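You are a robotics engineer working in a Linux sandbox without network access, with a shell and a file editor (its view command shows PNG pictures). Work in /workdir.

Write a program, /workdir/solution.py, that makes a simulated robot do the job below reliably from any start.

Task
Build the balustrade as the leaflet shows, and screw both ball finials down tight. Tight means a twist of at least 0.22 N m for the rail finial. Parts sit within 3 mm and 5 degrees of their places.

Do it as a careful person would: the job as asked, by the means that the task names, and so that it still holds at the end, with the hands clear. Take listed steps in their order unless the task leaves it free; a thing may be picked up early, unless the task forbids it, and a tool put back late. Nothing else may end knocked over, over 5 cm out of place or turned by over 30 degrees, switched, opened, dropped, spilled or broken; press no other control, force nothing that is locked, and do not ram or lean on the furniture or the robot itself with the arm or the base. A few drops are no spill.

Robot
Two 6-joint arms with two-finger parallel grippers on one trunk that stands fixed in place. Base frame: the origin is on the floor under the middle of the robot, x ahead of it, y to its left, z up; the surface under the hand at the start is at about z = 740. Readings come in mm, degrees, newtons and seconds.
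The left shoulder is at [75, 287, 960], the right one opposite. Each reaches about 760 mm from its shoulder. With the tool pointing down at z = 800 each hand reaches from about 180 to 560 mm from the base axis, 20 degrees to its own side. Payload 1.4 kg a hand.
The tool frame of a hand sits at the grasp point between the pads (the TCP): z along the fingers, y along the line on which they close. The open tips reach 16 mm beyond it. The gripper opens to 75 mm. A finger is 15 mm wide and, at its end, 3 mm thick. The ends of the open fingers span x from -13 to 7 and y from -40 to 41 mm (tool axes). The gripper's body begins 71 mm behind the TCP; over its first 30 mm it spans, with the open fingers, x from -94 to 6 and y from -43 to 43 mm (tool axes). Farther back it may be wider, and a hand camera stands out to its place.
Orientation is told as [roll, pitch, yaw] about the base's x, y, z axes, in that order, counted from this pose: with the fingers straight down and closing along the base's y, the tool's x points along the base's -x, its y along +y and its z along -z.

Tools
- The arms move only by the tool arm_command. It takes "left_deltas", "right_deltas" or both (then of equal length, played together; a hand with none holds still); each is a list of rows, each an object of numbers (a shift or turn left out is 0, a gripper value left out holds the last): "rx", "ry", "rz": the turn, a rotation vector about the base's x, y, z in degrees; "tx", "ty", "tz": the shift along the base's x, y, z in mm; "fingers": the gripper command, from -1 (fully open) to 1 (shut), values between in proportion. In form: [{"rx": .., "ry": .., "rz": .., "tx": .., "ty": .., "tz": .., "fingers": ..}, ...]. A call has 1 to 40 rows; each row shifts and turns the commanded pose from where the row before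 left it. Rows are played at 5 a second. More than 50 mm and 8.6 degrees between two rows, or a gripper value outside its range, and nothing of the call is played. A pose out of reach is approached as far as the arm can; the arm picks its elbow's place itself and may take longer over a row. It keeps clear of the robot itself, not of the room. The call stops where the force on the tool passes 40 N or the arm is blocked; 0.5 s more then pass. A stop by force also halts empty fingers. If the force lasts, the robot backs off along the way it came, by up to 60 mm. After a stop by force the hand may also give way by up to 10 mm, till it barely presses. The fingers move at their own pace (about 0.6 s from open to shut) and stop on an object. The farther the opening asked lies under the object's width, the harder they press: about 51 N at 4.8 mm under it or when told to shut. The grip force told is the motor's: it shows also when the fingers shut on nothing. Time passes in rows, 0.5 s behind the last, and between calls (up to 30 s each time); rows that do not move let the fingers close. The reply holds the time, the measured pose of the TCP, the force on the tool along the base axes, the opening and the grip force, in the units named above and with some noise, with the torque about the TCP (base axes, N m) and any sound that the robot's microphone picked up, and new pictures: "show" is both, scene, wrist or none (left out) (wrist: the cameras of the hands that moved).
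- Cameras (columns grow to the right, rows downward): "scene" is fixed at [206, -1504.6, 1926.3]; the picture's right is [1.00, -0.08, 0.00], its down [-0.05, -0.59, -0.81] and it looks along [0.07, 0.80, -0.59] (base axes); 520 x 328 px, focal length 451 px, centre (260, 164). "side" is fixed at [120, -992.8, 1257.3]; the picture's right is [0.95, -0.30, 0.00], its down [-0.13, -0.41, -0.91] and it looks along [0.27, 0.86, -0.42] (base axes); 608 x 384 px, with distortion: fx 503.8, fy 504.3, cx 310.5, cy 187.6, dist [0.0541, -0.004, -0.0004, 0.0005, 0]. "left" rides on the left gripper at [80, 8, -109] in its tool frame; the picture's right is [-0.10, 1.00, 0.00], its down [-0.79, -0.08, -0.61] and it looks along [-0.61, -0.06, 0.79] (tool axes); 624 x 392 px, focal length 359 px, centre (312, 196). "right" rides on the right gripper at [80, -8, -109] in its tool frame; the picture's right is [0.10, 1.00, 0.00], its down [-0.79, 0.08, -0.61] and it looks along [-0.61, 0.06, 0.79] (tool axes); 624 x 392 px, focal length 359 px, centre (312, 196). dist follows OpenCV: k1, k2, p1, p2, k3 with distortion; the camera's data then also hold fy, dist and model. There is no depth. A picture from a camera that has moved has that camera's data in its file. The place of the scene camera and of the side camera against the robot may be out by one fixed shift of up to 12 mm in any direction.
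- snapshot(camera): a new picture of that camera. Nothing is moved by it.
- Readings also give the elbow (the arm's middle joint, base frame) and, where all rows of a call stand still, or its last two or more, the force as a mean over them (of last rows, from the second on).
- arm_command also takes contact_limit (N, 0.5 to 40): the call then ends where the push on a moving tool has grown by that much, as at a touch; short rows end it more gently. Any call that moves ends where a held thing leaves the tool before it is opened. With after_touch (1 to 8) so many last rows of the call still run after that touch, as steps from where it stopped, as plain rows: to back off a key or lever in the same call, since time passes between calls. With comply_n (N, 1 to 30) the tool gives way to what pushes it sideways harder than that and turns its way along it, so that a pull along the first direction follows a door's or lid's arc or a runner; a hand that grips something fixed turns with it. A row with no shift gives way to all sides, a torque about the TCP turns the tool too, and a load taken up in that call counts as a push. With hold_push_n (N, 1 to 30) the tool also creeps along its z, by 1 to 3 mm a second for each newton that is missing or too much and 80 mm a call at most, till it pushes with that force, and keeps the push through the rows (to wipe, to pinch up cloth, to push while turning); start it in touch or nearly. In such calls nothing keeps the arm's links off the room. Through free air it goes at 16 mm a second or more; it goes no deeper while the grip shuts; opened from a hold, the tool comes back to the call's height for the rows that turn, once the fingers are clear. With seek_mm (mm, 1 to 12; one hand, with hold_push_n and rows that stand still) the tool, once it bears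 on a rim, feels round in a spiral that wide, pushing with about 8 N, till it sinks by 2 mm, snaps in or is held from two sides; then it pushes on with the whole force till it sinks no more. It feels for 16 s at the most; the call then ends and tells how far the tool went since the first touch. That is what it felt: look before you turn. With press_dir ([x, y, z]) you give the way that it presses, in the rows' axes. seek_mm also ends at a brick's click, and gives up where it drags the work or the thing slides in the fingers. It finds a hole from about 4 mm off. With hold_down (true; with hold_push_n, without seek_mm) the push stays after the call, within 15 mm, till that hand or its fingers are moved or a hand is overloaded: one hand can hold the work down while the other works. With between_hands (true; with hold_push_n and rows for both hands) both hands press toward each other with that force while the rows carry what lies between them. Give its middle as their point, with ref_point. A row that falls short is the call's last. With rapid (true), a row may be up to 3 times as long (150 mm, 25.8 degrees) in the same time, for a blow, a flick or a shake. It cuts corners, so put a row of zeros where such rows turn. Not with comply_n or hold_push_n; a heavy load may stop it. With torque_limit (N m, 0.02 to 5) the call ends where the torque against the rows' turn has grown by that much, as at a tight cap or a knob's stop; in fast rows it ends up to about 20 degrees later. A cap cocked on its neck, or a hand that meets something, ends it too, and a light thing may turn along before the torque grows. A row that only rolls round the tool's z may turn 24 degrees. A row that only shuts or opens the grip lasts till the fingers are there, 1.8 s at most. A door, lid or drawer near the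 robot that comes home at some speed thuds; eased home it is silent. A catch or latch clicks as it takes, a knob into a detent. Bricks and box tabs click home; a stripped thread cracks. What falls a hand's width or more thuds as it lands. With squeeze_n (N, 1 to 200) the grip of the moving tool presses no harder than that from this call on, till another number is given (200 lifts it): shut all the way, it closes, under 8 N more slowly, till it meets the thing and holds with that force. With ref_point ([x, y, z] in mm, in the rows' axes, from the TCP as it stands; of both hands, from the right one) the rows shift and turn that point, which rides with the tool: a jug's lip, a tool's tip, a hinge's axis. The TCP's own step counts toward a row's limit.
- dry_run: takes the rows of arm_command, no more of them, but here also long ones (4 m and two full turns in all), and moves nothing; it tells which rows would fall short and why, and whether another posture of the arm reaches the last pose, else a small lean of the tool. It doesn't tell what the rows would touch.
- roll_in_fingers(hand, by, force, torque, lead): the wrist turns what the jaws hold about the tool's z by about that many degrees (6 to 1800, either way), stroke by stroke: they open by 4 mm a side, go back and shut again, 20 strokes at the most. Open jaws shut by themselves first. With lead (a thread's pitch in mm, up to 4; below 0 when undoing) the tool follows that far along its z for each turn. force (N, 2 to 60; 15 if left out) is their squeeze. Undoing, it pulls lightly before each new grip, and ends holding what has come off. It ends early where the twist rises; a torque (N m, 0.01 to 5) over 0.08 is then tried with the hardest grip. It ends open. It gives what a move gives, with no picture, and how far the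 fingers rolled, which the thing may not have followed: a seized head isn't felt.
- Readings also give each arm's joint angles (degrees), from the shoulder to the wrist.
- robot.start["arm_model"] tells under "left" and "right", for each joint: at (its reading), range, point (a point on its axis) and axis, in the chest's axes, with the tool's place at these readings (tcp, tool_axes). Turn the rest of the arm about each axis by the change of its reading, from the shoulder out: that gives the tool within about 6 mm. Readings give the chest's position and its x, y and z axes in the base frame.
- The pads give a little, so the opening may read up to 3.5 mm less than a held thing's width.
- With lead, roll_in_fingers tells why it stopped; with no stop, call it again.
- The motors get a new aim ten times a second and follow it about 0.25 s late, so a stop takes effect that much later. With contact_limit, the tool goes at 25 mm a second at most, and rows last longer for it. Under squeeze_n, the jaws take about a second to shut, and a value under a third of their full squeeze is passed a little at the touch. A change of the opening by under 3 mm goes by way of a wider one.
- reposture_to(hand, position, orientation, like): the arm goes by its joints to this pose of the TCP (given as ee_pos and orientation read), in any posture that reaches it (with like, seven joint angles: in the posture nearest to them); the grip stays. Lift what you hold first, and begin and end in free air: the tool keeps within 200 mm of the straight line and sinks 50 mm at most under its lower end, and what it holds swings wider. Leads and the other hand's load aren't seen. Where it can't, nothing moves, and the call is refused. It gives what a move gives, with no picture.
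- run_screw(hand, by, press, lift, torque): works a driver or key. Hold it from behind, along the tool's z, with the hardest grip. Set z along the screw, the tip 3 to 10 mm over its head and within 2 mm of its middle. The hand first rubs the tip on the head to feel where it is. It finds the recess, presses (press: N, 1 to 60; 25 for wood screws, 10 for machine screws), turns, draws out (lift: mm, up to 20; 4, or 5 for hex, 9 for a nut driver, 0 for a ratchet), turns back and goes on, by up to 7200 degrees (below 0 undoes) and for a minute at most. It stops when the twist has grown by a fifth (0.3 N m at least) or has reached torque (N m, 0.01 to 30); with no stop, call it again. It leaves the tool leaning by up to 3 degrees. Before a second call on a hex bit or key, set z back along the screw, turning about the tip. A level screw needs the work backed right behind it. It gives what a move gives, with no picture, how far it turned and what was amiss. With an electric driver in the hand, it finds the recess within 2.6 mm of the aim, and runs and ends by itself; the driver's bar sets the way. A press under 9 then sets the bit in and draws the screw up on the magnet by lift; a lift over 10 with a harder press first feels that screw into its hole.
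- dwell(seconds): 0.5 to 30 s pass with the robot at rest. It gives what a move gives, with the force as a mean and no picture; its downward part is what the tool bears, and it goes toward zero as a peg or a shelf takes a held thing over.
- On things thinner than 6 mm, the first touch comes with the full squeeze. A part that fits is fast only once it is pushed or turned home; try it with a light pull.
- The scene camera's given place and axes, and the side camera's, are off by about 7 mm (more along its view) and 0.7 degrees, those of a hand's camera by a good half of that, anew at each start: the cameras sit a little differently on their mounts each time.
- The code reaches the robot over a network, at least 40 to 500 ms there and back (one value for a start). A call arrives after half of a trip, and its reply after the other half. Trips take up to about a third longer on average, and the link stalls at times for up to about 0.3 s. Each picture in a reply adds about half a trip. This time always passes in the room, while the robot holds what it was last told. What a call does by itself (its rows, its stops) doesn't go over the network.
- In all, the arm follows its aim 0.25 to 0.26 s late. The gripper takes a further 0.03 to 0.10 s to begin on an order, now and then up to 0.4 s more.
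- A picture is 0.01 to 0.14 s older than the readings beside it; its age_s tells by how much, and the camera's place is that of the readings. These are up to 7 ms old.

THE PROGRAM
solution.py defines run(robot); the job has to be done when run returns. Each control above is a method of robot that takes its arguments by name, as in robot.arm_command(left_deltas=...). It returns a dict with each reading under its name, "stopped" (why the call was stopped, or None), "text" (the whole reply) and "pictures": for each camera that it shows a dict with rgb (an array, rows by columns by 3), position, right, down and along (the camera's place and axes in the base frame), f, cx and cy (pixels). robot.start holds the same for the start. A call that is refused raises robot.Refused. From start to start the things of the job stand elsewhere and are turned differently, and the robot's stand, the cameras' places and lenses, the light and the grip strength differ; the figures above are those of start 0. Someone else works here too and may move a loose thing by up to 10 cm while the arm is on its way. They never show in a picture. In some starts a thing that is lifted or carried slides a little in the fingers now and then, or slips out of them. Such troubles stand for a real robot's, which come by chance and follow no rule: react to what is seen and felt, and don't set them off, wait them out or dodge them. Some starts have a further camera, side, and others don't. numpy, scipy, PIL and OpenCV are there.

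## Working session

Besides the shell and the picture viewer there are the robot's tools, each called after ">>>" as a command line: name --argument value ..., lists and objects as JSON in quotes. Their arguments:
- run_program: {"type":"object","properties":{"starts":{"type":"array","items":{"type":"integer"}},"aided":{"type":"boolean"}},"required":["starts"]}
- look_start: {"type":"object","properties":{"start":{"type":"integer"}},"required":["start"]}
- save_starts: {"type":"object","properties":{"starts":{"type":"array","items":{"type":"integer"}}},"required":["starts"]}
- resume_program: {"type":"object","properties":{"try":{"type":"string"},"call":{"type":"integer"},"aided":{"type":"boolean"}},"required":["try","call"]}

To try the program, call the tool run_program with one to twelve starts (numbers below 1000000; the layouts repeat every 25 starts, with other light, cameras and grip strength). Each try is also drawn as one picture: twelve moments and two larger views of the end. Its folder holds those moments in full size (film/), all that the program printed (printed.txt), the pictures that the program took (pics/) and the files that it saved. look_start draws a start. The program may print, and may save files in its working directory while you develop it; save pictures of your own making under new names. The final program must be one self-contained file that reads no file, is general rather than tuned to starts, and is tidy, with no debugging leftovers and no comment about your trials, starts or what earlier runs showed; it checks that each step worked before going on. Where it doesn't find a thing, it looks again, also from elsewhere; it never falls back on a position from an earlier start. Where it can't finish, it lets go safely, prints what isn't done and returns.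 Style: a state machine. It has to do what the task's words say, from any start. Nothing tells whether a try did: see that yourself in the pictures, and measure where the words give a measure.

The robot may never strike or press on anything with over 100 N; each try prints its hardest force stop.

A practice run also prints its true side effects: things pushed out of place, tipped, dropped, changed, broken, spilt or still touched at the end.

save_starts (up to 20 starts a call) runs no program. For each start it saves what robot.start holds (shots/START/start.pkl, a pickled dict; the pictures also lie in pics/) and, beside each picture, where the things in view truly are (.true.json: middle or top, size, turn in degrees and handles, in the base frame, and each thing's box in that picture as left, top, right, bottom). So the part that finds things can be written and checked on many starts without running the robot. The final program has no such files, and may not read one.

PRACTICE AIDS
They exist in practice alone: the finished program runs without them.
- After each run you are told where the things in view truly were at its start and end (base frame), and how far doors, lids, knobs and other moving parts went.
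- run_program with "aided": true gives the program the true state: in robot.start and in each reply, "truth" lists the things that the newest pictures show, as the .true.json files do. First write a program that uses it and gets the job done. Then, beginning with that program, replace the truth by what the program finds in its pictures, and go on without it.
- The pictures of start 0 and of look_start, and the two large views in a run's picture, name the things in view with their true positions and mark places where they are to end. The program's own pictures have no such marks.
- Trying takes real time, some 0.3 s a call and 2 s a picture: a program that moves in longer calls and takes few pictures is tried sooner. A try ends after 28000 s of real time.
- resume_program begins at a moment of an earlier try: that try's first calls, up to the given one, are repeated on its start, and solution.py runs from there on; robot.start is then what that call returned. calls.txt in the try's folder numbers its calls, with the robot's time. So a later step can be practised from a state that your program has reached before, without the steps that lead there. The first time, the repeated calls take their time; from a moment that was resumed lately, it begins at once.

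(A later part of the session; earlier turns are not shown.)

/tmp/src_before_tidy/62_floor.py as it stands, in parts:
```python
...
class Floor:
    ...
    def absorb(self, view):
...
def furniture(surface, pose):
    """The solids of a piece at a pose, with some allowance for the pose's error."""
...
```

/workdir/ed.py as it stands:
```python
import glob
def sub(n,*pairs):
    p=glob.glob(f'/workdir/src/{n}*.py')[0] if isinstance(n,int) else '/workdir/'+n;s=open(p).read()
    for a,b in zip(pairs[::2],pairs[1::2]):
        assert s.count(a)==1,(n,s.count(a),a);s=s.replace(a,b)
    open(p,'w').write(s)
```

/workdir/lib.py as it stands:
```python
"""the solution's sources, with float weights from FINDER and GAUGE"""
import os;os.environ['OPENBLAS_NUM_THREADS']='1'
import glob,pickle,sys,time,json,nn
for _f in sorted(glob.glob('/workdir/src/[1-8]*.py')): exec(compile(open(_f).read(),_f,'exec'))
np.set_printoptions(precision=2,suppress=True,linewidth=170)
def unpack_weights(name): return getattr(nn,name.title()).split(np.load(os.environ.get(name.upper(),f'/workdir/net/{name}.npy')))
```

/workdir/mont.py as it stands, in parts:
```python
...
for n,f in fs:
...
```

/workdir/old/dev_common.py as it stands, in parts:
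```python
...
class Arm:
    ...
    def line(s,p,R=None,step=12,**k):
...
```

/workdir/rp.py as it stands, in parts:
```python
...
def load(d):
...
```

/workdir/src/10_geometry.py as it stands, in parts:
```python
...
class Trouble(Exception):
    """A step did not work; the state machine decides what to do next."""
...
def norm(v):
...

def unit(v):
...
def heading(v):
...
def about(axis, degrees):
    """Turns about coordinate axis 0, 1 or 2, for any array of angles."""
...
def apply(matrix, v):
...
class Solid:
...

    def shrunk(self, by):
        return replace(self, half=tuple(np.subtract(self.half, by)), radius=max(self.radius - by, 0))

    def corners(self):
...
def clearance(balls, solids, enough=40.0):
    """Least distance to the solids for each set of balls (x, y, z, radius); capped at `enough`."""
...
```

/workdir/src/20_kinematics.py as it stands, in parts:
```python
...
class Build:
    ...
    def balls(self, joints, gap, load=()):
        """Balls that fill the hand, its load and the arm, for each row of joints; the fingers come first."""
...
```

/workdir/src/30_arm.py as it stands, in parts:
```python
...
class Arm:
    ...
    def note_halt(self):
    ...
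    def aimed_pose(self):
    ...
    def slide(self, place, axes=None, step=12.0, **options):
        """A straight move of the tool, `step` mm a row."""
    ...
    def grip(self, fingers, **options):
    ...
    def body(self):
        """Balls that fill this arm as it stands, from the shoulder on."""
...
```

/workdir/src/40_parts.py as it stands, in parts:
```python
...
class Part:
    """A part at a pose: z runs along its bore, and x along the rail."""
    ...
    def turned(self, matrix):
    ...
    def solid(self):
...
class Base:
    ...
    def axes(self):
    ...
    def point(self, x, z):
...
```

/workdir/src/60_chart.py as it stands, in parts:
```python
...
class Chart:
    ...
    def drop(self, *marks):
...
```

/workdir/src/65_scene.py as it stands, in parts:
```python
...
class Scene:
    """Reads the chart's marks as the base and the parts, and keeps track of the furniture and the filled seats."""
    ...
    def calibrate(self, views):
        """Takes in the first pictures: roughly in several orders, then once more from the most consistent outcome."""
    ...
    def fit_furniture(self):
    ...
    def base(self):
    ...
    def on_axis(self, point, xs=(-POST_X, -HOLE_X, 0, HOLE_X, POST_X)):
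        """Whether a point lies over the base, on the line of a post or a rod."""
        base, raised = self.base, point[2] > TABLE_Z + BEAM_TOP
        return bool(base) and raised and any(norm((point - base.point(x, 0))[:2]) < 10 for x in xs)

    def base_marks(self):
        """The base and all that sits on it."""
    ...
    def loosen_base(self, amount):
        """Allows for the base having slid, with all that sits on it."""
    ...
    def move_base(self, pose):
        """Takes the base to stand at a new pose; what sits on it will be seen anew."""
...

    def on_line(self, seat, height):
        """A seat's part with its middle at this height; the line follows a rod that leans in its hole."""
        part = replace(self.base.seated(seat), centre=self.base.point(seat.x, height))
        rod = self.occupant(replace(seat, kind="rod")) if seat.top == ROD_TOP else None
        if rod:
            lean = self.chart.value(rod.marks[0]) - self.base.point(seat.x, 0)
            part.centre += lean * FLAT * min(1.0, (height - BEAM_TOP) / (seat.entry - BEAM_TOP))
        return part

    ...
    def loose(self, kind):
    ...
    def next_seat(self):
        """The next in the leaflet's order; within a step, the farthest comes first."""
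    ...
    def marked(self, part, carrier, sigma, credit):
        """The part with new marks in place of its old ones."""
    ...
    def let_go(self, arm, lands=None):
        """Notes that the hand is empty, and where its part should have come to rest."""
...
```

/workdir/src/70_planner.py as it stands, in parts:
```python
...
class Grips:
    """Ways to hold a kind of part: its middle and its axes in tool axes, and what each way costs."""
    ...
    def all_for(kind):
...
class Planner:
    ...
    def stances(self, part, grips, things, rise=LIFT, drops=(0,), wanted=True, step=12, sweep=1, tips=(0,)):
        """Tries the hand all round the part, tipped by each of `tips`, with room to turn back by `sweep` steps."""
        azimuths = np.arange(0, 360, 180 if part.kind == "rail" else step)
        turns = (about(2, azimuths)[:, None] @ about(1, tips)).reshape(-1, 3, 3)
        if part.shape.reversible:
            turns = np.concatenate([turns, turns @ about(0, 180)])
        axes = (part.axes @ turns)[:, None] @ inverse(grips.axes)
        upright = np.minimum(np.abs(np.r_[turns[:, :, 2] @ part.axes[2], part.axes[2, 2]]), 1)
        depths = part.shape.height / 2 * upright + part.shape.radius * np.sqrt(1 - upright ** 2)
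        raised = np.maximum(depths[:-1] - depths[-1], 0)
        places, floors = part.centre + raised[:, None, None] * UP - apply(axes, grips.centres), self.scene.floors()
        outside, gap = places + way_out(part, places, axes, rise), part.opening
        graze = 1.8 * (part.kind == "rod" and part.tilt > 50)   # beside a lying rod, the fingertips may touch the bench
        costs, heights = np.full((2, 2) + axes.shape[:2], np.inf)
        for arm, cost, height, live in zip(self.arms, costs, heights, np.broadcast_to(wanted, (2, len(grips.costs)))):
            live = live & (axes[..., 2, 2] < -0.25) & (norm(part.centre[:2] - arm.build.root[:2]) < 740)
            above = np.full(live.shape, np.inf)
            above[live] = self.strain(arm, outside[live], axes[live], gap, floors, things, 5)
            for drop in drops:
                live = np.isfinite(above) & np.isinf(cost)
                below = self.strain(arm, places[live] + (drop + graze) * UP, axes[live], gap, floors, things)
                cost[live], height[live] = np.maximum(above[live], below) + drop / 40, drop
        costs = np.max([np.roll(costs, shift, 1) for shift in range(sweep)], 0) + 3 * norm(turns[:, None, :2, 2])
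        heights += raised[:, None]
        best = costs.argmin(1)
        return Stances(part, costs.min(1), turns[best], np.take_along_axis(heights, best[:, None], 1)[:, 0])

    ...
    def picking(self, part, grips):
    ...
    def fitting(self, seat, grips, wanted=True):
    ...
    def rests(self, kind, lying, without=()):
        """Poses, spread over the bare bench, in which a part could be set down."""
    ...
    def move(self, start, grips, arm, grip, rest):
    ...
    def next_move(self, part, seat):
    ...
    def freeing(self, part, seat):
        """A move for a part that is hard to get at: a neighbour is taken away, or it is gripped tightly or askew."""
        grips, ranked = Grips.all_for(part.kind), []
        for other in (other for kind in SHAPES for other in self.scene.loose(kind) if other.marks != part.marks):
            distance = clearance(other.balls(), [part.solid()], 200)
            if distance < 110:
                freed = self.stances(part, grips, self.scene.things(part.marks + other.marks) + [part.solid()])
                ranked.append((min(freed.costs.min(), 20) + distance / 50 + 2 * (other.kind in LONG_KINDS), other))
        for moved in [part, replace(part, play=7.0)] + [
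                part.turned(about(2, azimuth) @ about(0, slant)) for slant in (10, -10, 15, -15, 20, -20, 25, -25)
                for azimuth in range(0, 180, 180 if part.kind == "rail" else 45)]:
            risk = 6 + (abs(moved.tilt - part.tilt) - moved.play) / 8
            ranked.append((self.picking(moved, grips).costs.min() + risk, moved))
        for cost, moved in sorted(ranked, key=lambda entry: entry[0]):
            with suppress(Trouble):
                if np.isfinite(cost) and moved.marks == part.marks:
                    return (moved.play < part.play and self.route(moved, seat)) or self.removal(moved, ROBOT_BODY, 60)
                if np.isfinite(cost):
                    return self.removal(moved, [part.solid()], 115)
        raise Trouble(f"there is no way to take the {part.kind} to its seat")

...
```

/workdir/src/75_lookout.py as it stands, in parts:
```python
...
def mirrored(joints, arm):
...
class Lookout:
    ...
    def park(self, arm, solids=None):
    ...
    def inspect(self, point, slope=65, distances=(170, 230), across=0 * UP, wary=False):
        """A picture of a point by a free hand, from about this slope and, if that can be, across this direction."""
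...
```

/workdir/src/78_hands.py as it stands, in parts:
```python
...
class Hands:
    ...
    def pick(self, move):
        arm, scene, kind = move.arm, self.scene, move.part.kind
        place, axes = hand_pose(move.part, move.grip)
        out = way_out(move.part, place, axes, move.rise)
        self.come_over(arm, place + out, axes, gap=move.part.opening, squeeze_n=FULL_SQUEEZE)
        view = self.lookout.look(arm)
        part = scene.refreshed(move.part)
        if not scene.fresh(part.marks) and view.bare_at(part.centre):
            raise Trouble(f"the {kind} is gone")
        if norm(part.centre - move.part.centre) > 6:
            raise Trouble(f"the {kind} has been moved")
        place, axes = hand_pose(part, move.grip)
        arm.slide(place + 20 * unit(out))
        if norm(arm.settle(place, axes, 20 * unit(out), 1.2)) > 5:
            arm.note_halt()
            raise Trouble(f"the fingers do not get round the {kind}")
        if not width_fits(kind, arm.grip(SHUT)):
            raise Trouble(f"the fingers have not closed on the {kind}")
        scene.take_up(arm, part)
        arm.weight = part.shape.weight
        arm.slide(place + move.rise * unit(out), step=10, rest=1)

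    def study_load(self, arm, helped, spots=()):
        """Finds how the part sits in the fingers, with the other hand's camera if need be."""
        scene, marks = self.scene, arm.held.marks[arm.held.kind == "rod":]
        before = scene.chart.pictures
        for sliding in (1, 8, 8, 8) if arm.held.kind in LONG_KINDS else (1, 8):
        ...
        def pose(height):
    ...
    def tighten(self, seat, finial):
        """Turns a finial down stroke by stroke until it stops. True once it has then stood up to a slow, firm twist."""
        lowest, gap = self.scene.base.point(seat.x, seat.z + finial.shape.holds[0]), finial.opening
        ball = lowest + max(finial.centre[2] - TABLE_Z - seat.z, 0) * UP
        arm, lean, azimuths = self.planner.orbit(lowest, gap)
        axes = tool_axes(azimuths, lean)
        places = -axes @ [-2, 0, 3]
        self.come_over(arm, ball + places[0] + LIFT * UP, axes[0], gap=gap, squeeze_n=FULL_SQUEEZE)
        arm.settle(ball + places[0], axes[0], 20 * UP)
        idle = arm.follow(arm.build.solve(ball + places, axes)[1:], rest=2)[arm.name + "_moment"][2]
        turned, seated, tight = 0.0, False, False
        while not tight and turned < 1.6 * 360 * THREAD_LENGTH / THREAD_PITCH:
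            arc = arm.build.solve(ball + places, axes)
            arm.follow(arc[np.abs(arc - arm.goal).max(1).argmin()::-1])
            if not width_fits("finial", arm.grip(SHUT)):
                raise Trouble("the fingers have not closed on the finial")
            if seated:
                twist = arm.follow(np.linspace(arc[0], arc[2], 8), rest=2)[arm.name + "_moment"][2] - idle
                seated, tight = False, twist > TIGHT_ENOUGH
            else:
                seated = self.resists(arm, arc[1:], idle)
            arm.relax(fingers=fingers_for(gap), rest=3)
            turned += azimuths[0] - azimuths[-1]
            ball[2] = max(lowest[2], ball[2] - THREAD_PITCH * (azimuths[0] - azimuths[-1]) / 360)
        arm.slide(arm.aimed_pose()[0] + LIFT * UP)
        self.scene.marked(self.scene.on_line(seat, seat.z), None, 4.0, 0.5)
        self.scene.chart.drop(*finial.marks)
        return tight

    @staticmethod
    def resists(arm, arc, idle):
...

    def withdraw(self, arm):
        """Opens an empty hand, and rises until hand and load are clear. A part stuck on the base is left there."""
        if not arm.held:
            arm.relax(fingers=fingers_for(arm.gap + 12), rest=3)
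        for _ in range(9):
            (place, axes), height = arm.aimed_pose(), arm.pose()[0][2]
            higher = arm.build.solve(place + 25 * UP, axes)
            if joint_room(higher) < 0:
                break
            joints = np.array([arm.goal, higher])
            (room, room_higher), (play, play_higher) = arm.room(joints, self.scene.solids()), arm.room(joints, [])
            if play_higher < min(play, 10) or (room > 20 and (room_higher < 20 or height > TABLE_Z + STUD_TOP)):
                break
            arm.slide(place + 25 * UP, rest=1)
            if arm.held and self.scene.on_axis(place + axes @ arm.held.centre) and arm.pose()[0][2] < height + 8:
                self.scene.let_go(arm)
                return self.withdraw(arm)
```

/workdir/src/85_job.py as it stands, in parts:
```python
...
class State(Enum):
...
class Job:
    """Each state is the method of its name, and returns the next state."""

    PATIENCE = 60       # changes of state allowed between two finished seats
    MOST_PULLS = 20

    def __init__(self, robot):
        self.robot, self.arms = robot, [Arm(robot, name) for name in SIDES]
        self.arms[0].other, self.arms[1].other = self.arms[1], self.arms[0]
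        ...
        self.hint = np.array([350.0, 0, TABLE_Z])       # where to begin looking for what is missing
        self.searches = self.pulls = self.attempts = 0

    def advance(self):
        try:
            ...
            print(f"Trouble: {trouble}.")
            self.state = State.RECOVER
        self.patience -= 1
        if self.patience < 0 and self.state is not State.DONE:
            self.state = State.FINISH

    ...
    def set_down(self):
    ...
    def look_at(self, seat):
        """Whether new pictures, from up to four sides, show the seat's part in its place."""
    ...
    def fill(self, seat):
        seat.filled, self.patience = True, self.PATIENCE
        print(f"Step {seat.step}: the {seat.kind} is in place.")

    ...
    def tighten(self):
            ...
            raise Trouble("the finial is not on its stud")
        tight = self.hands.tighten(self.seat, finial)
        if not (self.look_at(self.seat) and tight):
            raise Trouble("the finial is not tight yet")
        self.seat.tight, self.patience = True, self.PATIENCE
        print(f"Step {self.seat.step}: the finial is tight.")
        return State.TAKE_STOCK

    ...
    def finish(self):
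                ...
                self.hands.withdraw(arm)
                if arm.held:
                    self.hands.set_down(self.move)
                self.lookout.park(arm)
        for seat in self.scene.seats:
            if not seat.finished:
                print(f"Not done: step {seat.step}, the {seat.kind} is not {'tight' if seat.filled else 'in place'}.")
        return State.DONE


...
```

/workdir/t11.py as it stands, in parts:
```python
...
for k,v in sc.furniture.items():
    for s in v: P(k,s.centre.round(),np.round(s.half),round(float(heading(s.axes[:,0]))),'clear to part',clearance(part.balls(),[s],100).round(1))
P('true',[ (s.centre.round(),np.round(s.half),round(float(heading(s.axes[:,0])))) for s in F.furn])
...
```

```bash
cd /workdir && cat > t12.py <<'E'
from rp import *
arms,V=load('runs/029_start464');sc=Scene(arms);sc.calibrate([v for n,v in V[:18]])
for s in sc.seats: s.tried=s.step<=5
for n,v in V[18:]:
    if n%3==0: sc.loosen_base(.7)
    sc.absorb(v)
for s in sc.seats: s.filled=s.step<=5
sc.fit_furniture()
for a in arms: a.joints=a.goal=mirrored(PARKED,a);a.robot=None
sc.eye=None
pickle.dump(sc,open('/tmp/sc.pkl','wb'))
E
cat > t13.py <<'E'
from rp import *
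P=print
sc=pickle.load(open('/tmp/sc.pkl','rb'));pl=Planner(sc);K='rail'
seat=sc.next_seat();part=sc.loose(K)[0];P(part.centre,part.axes.round(2),sc.base.pose)
g=Grips.all_for(K);lean=np.degrees(np.arctan2(-g.axes[:,0,2],-g.axes[:,2,2])).round()
def sh(n,s):
    P(n,*[f"{a}: {ok.sum()} {sorted(set(lean[ok].astype(int).tolist()))} {s.costs[a].min().round(1)}" for a in(0,1) for ok in [np.isfinite(s.costs[a])]])
sh('fit',pl.fitting(seat,g))
for k in SHAPES:
    for p in sc.loose(k): P(k,p.centre.round())
for k,v in sc.furniture.items():
    for s in v: P(k,s.centre.round(),np.round(s.half),round(float(heading(s.axes[:,0]))),'clear to part',clearance(part.balls(),[s],100).round(1))
for moved in [part, replace(part, play=7.0),replace(part, play=5.0),replace(part, play=3.0)] + [part.turned(about(0, slant)) for slant in (10, -10, 15, -15, 20, -20, 25, -25)]:
    st=pl.picking(moved,g);sh('pick',st)
P(len(pl.rests(K,True,part.marks)))
m=pl.next_move(part,seat);P(m.arm.name,m.part.kind,m.part.play,m.part.tilt,m.grip.centre,m.rest and m.rest.centre)
E
python3 t12.py; python3 t13.py; cat src/62_floor.py
```

```text
[297.31 129.36 749.35] [[-0.69 -0.73 -0.  ]
 [ 0.73 -0.69  0.  ]
 [-0.    0.    1.  ]] [411.06 392.68  44.81]
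fit 0: 43 [5, 10, 15, 20, 25, 30, 35, 40] 1.0 1: 0 [] inf
rail [297. 129. 749.]
collar [513. 179. 746.]
collar [238. 459. 761.]
finial [543.  80. 778.]
finial [608. 164. 778.]
board [594.  40. 748.] [151. 116.   8.] 46 clear to part 3.4
board [171. 471. 748.] [151. 116.   8.] 52 clear to part 44.4
rest [310. 189. 746.] [ 28. 135.   6.] 50 clear to part -10.4
rest [379. 131. 751.] [28 28 11] 50 clear to part 9.6
rest [241. 247. 751.] [28 28 11] 50 clear to part -10.4
holder [239. 555. 767.] [20 88 12] 50 clear to part 100.0
leaflet [866. 217. 872.] [156 245   8] 36 clear to part 100.0
leaflet [937. 268. 805.] [ 85 245  65] 36 clear to part 100.0
pick 0: 0 [] inf 1: 0 [] inf
pick 0: 0 [] inf 1: 0 [] inf
pick 0: 7 [5, 10, 15, 20, 25, 30, 35] 2.5 1: 1 [20] 3.9
pick 0: 48 [-30, -25, -20, -15, -10, -5, 0, 5, 10, 15, 20, 25, 30, 35, 40, 45] 1.7 1: 50 [-30, -25, -20, -15, -10, -5, 0, 5, 10, 15, 20, 25, 30, 35, 40, 45] 1.9
pick 0: 0 [] inf 1: 0 [] inf
pick 0: 0 [] inf 1: 0 [] inf
pick 0: 0 [] inf 1: 0 [] inf
pick 0: 1 [0] 2.4 1: 1 [0] 2.6
pick 0: 0 [] inf 1: 0 [] inf
pick 0: 0 [] inf 1: 0 [] inf
pick 0: 0 [] inf 1: 0 [] inf
pick 0: 0 [] inf 1: 0 [] inf
1
# ---------------------------------------------------------------- the furniture

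@dataclass(frozen=True)
class Piece:
    """A surface as seen from above: its level, and what each of SURFACES, seen through that level, says of it."""
    level: float
    votes: tuple
    half: tuple = ()
    count: int = 0


PIECES = {"table": Piece(TABLE_Z, (-0.1, 1, -1, -1, -1, -1, -1)),
          "board": Piece(BOARD_Z, (-0.02, -2, 1, -0.5, 0, -0.2, 0), (148.5, 114), 2),
          "rest": Piece(BOARD_Z, (-0.02, -2, -1, 1, 0, -0.2, 0), (25, 120), 1),
          "holder": Piece(779.0, (-0.02, -2, -2, -1, 1, -0.2, 0), (18, 85), 1),
          "leaflet": Piece(742.0, (-0.02, -2, -2, -1, 0, 1, 0), (12, 212), 1)}     # the strip behind its lower edge


class Floor:
    """The bench from above: for each surface, how well the pictures agree that it lies in each cell."""

    CELL, SHEET = 4.0, 540
    GRID = np.dstack(np.meshgrid(np.arange(-160, 1000, CELL), np.arange(-900, 900, CELL))).astype(np.float32)

    def __init__(self):
        self.tallies = {surface: np.zeros((2,) + self.GRID.shape[:2], np.float32) for surface in PIECES}
        self.searched = np.zeros(self.GRID.shape[:2], bool)     # seen to be bare since a part went missing

    def absorb(self, view):
        place, axes = view.camera()
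        x, y = np.moveaxis(self.GRID - place[:2].astype(np.float32), -1, 0)
        nearness = 200 ** 2 / (x * x + y * y + float(place[2] - BOARD_Z) ** 2 + 150 ** 2)
        nearness *= x * float(axes[0, 2]) + y * float(axes[1, 2]) + float((BOARD_Z - place[2]) * axes[2, 2]) > 40

        def from_above(picture, level):
            warp = view.lens(4) @ axes.T @ np.c_[self.CELL * EX, self.CELL * EY, np.r_[self.GRID[0, 0], level] - place]
            return cv2.warpPerspective(picture, warp, x.shape[::-1], flags=cv2.WARP_INVERSE_MAP | cv2.INTER_LINEAR)

        for surface, piece in PIECES.items():
            votes = nearness * from_above(view.surfaces @ np.float32(piece.votes), piece.level)
            self.tallies[surface] = self.tallies[surface] / (1 + 0.4 * np.abs(votes)) + [votes, np.abs(votes)]
        self.searched |= (from_above(view.bareness(), BOARD_Z - 5) > 0.7) & (nearness > 0.12)

    def evidence(self, surface):
        return self.tallies[surface][0] / (self.tallies[surface][1] + 0.03)

    def fit(self, surface):
        """The poses (x, y, yaw) at which such pieces best fill their places, with bare bench before and beside them."""
        piece, evidence, poses = PIECES[surface], self.evidence(surface), []
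        size = np.round(2 * np.array(piece.half) / self.CELL).astype(int)
        middle = np.array(evidence.shape[::-1]) / 2

        def best_at(yaw):
            axes = about(2, yaw)[:2, :2]
            warp = np.c_[axes, middle - axes @ np.full(2, self.SHEET / 2)]
            sheet = cv2.warpAffine(evidence, warp, (self.SHEET,) * 2, flags=cv2.WARP_INVERSE_MAP | cv2.INTER_LINEAR)
            inner = cv2.boxFilter(sheet, -1, size, anchor=(0, 0), normalize=False)
            outer = cv2.boxFilter(sheet, -1, size + [4, 8], anchor=(4, 4), normalize=False)
            shown = cv2.boxFilter(np.maximum(sheet, 0), -1, size, anchor=(0, 0)) > 0.04
            _, score, _, corner = cv2.minMaxLoc(np.where(shown, 2 * inner - outer, -np.inf))
            return score, *(self.GRID[0, 0] + self.CELL * (warp @ np.r_[corner + (size - 1) / 2, 1])), yaw

        for _ in range(piece.count):
            best = max(map(best_at, np.arange(-60, 120, 4.0)))
            for step in (2, 1, 0.5):
                best = max(best, best_at(best[3] - step), best_at(best[3] + step))
            if best[0] > -size.prod():
                poses.append(np.array(best[1:]))
                evidence[(np.abs((self.GRID - best[1:3]) @ about(2, best[3])[:2, :2]) < piece.half).all(-1)] = -1
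        return poses

    def bare_spots(self):
        """Points of the table and the boards with bare surface all around."""
        spots = []
        for surface in ("table", "board"):
            bare = cv2.erode((self.evidence(surface) > 0.5).astype(np.uint8), np.ones((15, 15)))[::5, ::5] > 0
            spots.append(np.c_[self.GRID[::5, ::5][bare], np.full(bare.sum(), PIECES[surface].level)])
        return np.vstack(spots)

    def hiding_places(self):
        """Points on or beside the known bench where a part could still lie unseen."""
        bench = np.maximum(self.evidence("table"), self.evidence("board")) > 0.5
        near = cv2.blur(bench.astype(np.float32), (61, 61)) > 0.2
        unseen = cv2.erode((near & ~self.searched).astype(np.uint8), np.ones((3, 3)))[::2, ::2] > 0
        return np.c_[self.GRID[::2, ::2][unseen], np.full(unseen.sum(), BOARD_Z + 10)]

    def give_up_around(self, point):
        self.searched |= norm(self.GRID - point[:2]) < 90


def furniture(surface, pose):
    """The solids of a piece at a pose, with some allowance for the pose's error."""
    axes, foot = about(2, pose[2]), np.r_[pose[:2], TABLE_Z]
    boxes = {"board": [([0, 0, 7.5], (151, 116.5, 7.5), 0)],
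             "rest": [([0, 0, 6], (28, 135, 6.5), 0)] + [([0, y, 11], (28, 28, 11), 0) for y in (-90, 90)],
             "holder": [([0, 0, 27], (20, 88, 12), 0)],
             "leaflet": [([67, 0, 132], (156, 245, 8), 61.5), ([155, 0, 65], (85, 245, 65), 0)]}[surface]
    return [Solid(foot + axes @ centre, half, 0, axes @ about(1, -slope)) for centre, half, slope in boxes]


Traceback (most recent call last):
  File "/workdir/t13.py", line 16, in <module>
    m=pl.next_move(part,seat);P(m.arm.name,m.part.kind,m.part.play,m.part.tilt,m.grip.centre,m.rest and m.rest.centre)
  File "/workdir/src/70_planner.py", line 172, in next_move
    return self.route(part, seat) or self.freeing(part, seat)
                                     ~~~~~~~~~~~~^^^^^^^^^^^^
  File "/workdir/src/70_planner.py", line 217, in freeing
    raise Trouble(f"there is no way to take the {part.kind} to its seat")
lib.Trouble: there is no way to take the rail to its seat
```

```bash
cd /workdir && python3 mont.py runs/029_start464 440 600; ls runs/029_start464/pics/*.png | sed 's/.*\///;s/_\(.\).*/\1/' | sort -n | tail -45 | tr '\n' ' '
```

```text
357l 359l 367l 380l 382l 384l 392l 399l 401l 410l 420l 422l 424l 426l 428l 436l 443l 445l 447l 449l 452l 454l 462l 469l 471l 473l 476l 485l 487l 495l 497l 507l 509l 519l 521l 530l 533l 542l 544l 553l 555l 563l 565l 574l 576l 
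```

View /workdir/v/t.png

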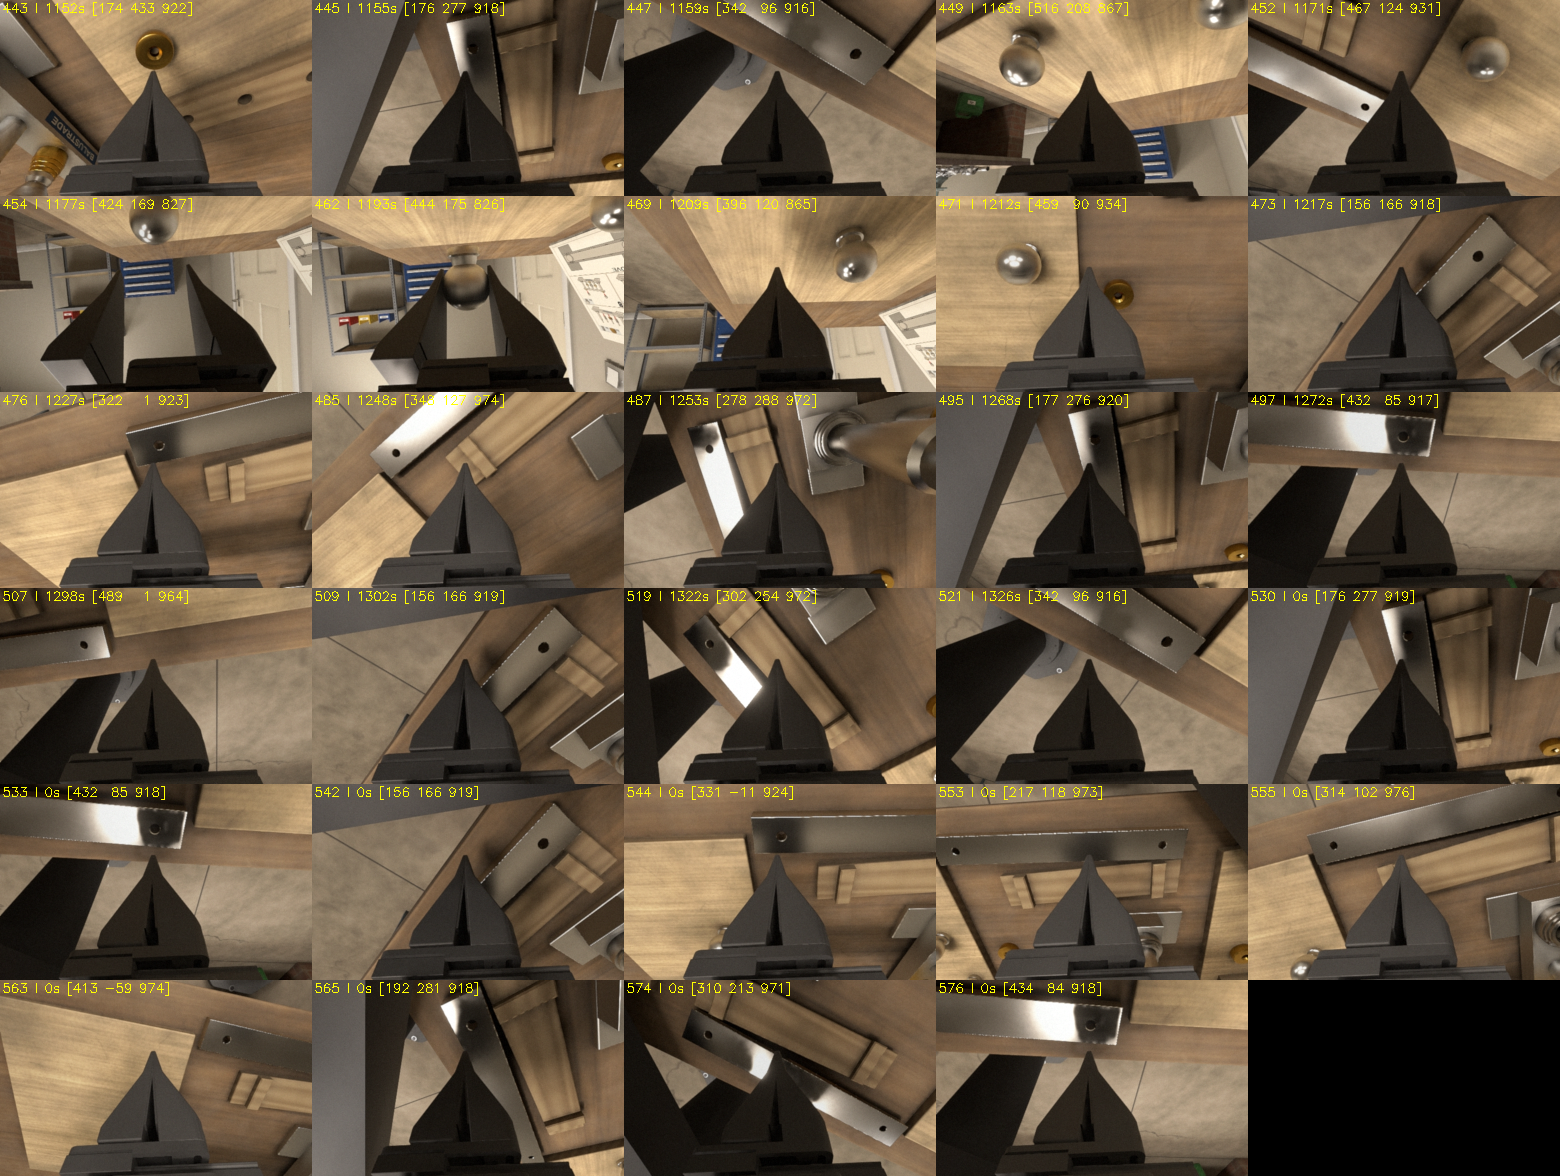

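```bash
cd /workdir && (GAUGE=net/g8.npy python3 ev2.py lab/hold/*.ix > /tmp/e8.txt 2>&1 &) ; python3 - <<'E'
from ed import sub
sub(10,'''    def shrunk(self, by):
        return replace(self, half=tuple(np.subtract(self.half, by)), radius=max(self.radius - by, 0))
''','''    def shrunk(self, by, along=(1, 1, 1)):
        return replace(self, half=tuple(self.half - by * np.array(along)), radius=max(self.radius - by, 0))
''')
sub(70,'''        places, floors = part.centre + raised[:, None, None] * UP - apply(axes, grips.centres), self.scene.floors()
''','''        places = part.centre + raised[:, None, None] * UP - apply(axes, grips.centres)
        brushing = (Part.play - part.play) ** 2 / 16    # a tight grip may also brush the furniture's edges
        floors = [solid.shrunk(brushing, FLAT) for solid in self.scene.floors()]
''','''        for moved in [part, replace(part, play=7.0)] + [''','''        for moved in [part, replace(part, play=7.0), replace(part, play=4.0)] + [''',
'''            risk = 6 + (abs(moved.tilt - part.tilt) - moved.play) / 8
''','''            risk = 6 + (abs(moved.tilt - part.tilt) - moved.play) / 8 + 4 * (moved.play < 5)
''')
sub(65,'''        base, raised = self.base, point[2] > TABLE_Z + BEAM_TOP
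        return bool(base) and raised and any(norm((point - base.point(x, 0))[:2]) < 10 for x in xs)
''','''        base, raised = self.base, point[2] > TABLE_Z + BEAM_TOP
        slack = 30 if point[2] > TABLE_Z + STUD_TOP + 8 else 10     # nothing but a stud holds a part that high
        return bool(base) and raised and any(norm((point - base.point(x, 0))[:2]) < slack for x in xs)
''','''    def on_line(self, seat, height):''','''    def follow_finial(self, seat, finial):
        """Takes the base to have slid with a finial that is seen well off its stud's line."""
        slid = (finial.centre - self.base.point(seat.x, 0)) * FLAT
        if norm(slid) > 5:
            self.move_base(self.base.pose + slid)
            self.loosen_base(norm(slid) / 2)

    def on_line(self, seat, height):''')
sub(78,'''        arm.slide(place + move.rise * unit(out), step=10, rest=1)
''','''        arm.slide(place + move.rise * unit(out), step=10, rest=1)
        if norm(arm.pose()[0] - place) < move.rise / 3:
            arm.note_halt()
            scene.let_go(arm)
            raise Trouble(f"the {kind} does not come free")
''','''        arm.slide(arm.aimed_pose()[0] + LIFT * UP)
        self.scene.marked(self.scene.on_line(seat, seat.z), None, 4.0, 0.5)
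        self.scene.chart.drop(*finial.marks)
        return tight
''','''        arm.slide(arm.aimed_pose()[0] + LIFT * UP)
        self.scene.chart.drop(*finial.marks)
        self.scene.marked(self.scene.on_line(seat, seat.z), None, [1.5, 1.5, 4], 0.5)
        self.scene.loosen_base(5)
        return tight
''','''    def withdraw(self, arm):''','''    def abandon(self, arm):
        """Lowers the held part straight down until it meets something, and lets go."""
        lowest = min(ball[2] - ball[3] for ball in arm.body()[4:])
        with suppress(Trouble):
            arm.slide(arm.aimed_pose()[0] + (TABLE_Z - lowest) * UP, step=5, contact_limit=15)
        self.scene.let_go(arm)
        self.withdraw(arm)

    def withdraw(self, arm):''')
sub(85,'''        tight = self.hands.tighten(self.seat, finial)
        if not (self.look_at(self.seat) and tight):
            raise Trouble("the finial is not tight yet")
''','''        self.scene.follow_finial(self.seat, finial)
        tight = self.hands.tighten(self.seat, finial)
        seen, base = self.look_at(self.seat), self.scene.base
        with suppress(NoWay):       # the turning may have slid the base
            self.lookout.inspect(base.point(-self.seat.x, STUD_TOP), 50, across=base.axes[:, 0])
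        if not (seen and tight):
            raise Trouble("the finial is not tight yet")
''','''                if arm.held:
                    self.hands.set_down(self.move)
                self.lookout.park(arm)
''','''                if arm.held:
                    self.hands.set_down(self.move)
            with suppress(Trouble, self.robot.Refused):
                if arm.held:
                    self.hands.abandon(arm)
                self.lookout.park(arm)
''','''        self.searches = self.pulls = self.attempts = 0
''','''        self.searches = self.pulls = self.attempts = self.troubles = 0
''','''            self.state = State.RECOVER
        self.patience -= 1
        if self.patience < 0 and self.state is not State.DONE:
''','''            self.state, self.troubles = State.RECOVER, self.troubles + 1
        self.patience -= 1
        if (self.patience < 0 or self.troubles > self.MOST_TROUBLES) and self.state is not State.DONE:
''','''    MOST_PULLS = 20
''','''    MOST_TROUBLES = 12  # the same for steps that go wrong
    MOST_PULLS = 20
''','''        seat.filled, self.patience = True, self.PATIENCE
''','''        seat.filled, self.patience, self.troubles = True, self.PATIENCE, 0
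''','''        self.seat.tight, self.patience = True, self.PATIENCE
''','''        self.seat.tight, self.patience, self.troubles = True, self.PATIENCE, 0
''')
E
awk 'length>120{print FILENAME": "FNR}' src/*; python3 t13.py | tail -15; GAUGE=net/g9.npy python3 ev2.py lab/hold/*.ix > /tmp/e9.txt 2>&1; cat /tmp/e8.txt /tmp/e9.txt
```

```text
leaflet [937. 268. 805.] [ 85 245  65] 36 clear to part 100.0
pick 0: 0 [] inf 1: 0 [] inf
pick 0: 50 [-30, -25, -20, -15, -10, -5, 0, 5, 10, 15, 20, 25, 30, 35, 40, 45] 1.1 1: 54 [-35, -30, -25, -20, -15, -10, -5, 0, 5, 10, 15, 20, 25, 30, 35, 40, 45] 1.2
pick 0: 51 [-30, -25, -20, -15, -10, -5, 0, 5, 10, 15, 20, 25, 30, 35, 40, 45] 1.0 1: 55 [-35, -30, -25, -20, -15, -10, -5, 0, 5, 10, 15, 20, 25, 30, 35, 40, 45] 1.0
pick 0: 53 [-35, -30, -25, -20, -15, -10, -5, 0, 5, 10, 15, 20, 25, 30, 35, 40, 45] 1.0 1: 57 [-35, -30, -25, -20, -15, -10, -5, 0, 5, 10, 15, 20, 25, 30, 35, 40, 45] 1.0
pick 0: 0 [] inf 1: 0 [] inf
pick 0: 0 [] inf 1: 0 [] inf
pick 0: 0 [] inf 1: 0 [] inf
pick 0: 1 [0] 2.4 1: 1 [0] 2.6
pick 0: 0 [] inf 1: 0 [] inf
pick 0: 0 [] inf 1: 0 [] inf
pick 0: 0 [] inf 1: 0 [] inf
pick 0: 0 [] inf 1: 0 [] inf
1
left rail 7.0 0.02944645266287251 [ 1.19  0.   10.44] None
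helped  eye      n    2 found 1.00  off 0.5 p90 0.6  dist% -1.9 sd 3.8 blur 1.0
helped  l-axis   n    9 found 1.00  off 13.3 p90 16.9  dist% +0.0 sd 0.0 blur 0.0
helped  lyingtip n    9 found 1.00  off 0.9 p90 1.3  dist% +0.0 sd 4.6 blur 0.7
helped  tip      n   14 found 0.79  off 1.0 p90 1.4  dist% +2.4 sd 4.2 blur 0.8
own     bead     n    3 found 1.00  off 0.5 p90 0.7  dist% +0.0 sd 0.4 blur 0.5
own     collar   n    2 found 1.00  off 0.4 p90 0.5  dist% +2.5 sd 0.3 blur 0.5
own     cover    n    8 found 1.00  off 1.0 p90 1.4  dist% -0.9 sd 1.3 blur 0.6
own     cup      n    2 found 1.00  off 0.7 p90 0.8  dist% +2.1 sd 0.1 blur 0.6
own     eye      n    1 found 1.00  off 0.7 p90 0.7  dist% +6.9 sd 0.0 blur 0.7
own     finial   n    2 found 1.00  off 0.7 p90 0.7  dist% +0.7 sd 2.5 blur 0.6
own     l-axis   n   10 found 1.00  off 3.1 p90 4.8  dist% +0.0 sd 0.0 blur 0.0
own     lyingtip n   11 found 0.91  off 1.2 p90 3.5  dist% +3.7 sd 14.5 blur 1.3
own     sleeve   n    2 found 1.00  off 0.5 p90 0.6  dist% +0.9 sd 0.3 blur 0.5
own     tip      n   13 found 1.00  off 0.7 p90 2.9  dist% +0.4 sd 4.1 blur 0.5
own     urn      n    1 found 1.00  off 1.0 p90 1.0  dist% -1.0 sd 0.0 blur 0.6
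seated  bead     n   10 found 0.90  off 0.4 p90 0.7  dist% +0.6 sd 1.6 blur 0.4
seated  collar   n    9 found 0.89  off 0.2 p90 0.7  dist% +0.4 sd 1.0 blur 0.4
seated  cover    n   76 found 0.99  off 0.8 p90 2.7  dist% +1.1 sd 4.3 blur 0.7
seated  cup      n    7 found 1.00  off 0.5 p90 0.7  dist% +0.1 sd 1.8 blur 0.5
seated  eye      n    4 found 0.75  off 0.4 p90 0.5  dist% +1.4 sd 2.8 blur 0.6
seated  finial   n    6 found 1.00  off 0.9 p90 3.7  dist% -0.9 sd 3.7 blur 0.5
seated  sleeve   n   10 found 1.00  off 0.5 p90 1.0  dist% +0.9 sd 3.3 blur 0.6
seated  tip      n  102 found 0.90  off 0.4 p90 0.9  dist% +4.8 sd 8.3 blur 0.4
seated  urn      n    7 found 1.00  off 0.7 p90 2.9  dist% +2.9 sd 6.5 blur 0.9
still   eye      n  105 found 0.90  off 0.6 p90 1.2  dist% +2.2 sd 4.7 blur 0.5
still   hole     n  148 found 0.93  off 0.4 p90 0.7  dist% +0.1 sd 7.0 blur 0.3
still   l-axis   n  165 found 1.00  off 4.1 p90 13.9  dist% +0.0 sd 0.0 blur 0.0
still   lyingtip n  177 found 0.93  off 0.9 p90 1.5  dist% +0.5 sd 6.6 blur 0.6
still   part     n  404 found 0.97  off 0.5 p90 1.4  dist% +1.1 sd 4.0 blur 0.5
still   shoulder n  116 found 0.93  off 0.5 p90 1.7  dist% +3.0 sd 6.2 blur 0.5
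still   stud     n  109 found 0.92  off 0.4 p90 1.1  dist% -0.6 sd 5.3 blur 0.4
still   tip      n   95 found 0.94  off 0.4 p90 0.9  dist% -0.2 sd 4.8 blur 0.4
523 false {'collar': 4, 'eye': 5, 'tip': 25, 'cover': 5, 'stud': 6, 'finial': 2, 'urn': 2, 'shoulder': 6, 'sleeve': 2, 'hole': 5}
```

```bash
cd /workdir && ls runs/029_start462/pics/*.png | sed 's/.*\///;s/_\(.\).*/\1/' | sort -n | tail -50 | tr '\n' ' '; python3 mont.py runs/029_start462 440 600
```

```text
347r 355r 365r 367r 370r 376r 388r 391r 393r 395r 402r 404l 406l 407r 410l 412l 415r 417l 419l 434r 436l 438l 452r 454l 456l 469r 471l 473l 489r 491r 493r 495r 503r 510r 512r 517l 523l 531l 534r 536r 538r 546r 555r 678r 680r 682r 685r 693r 703r 780r 
```

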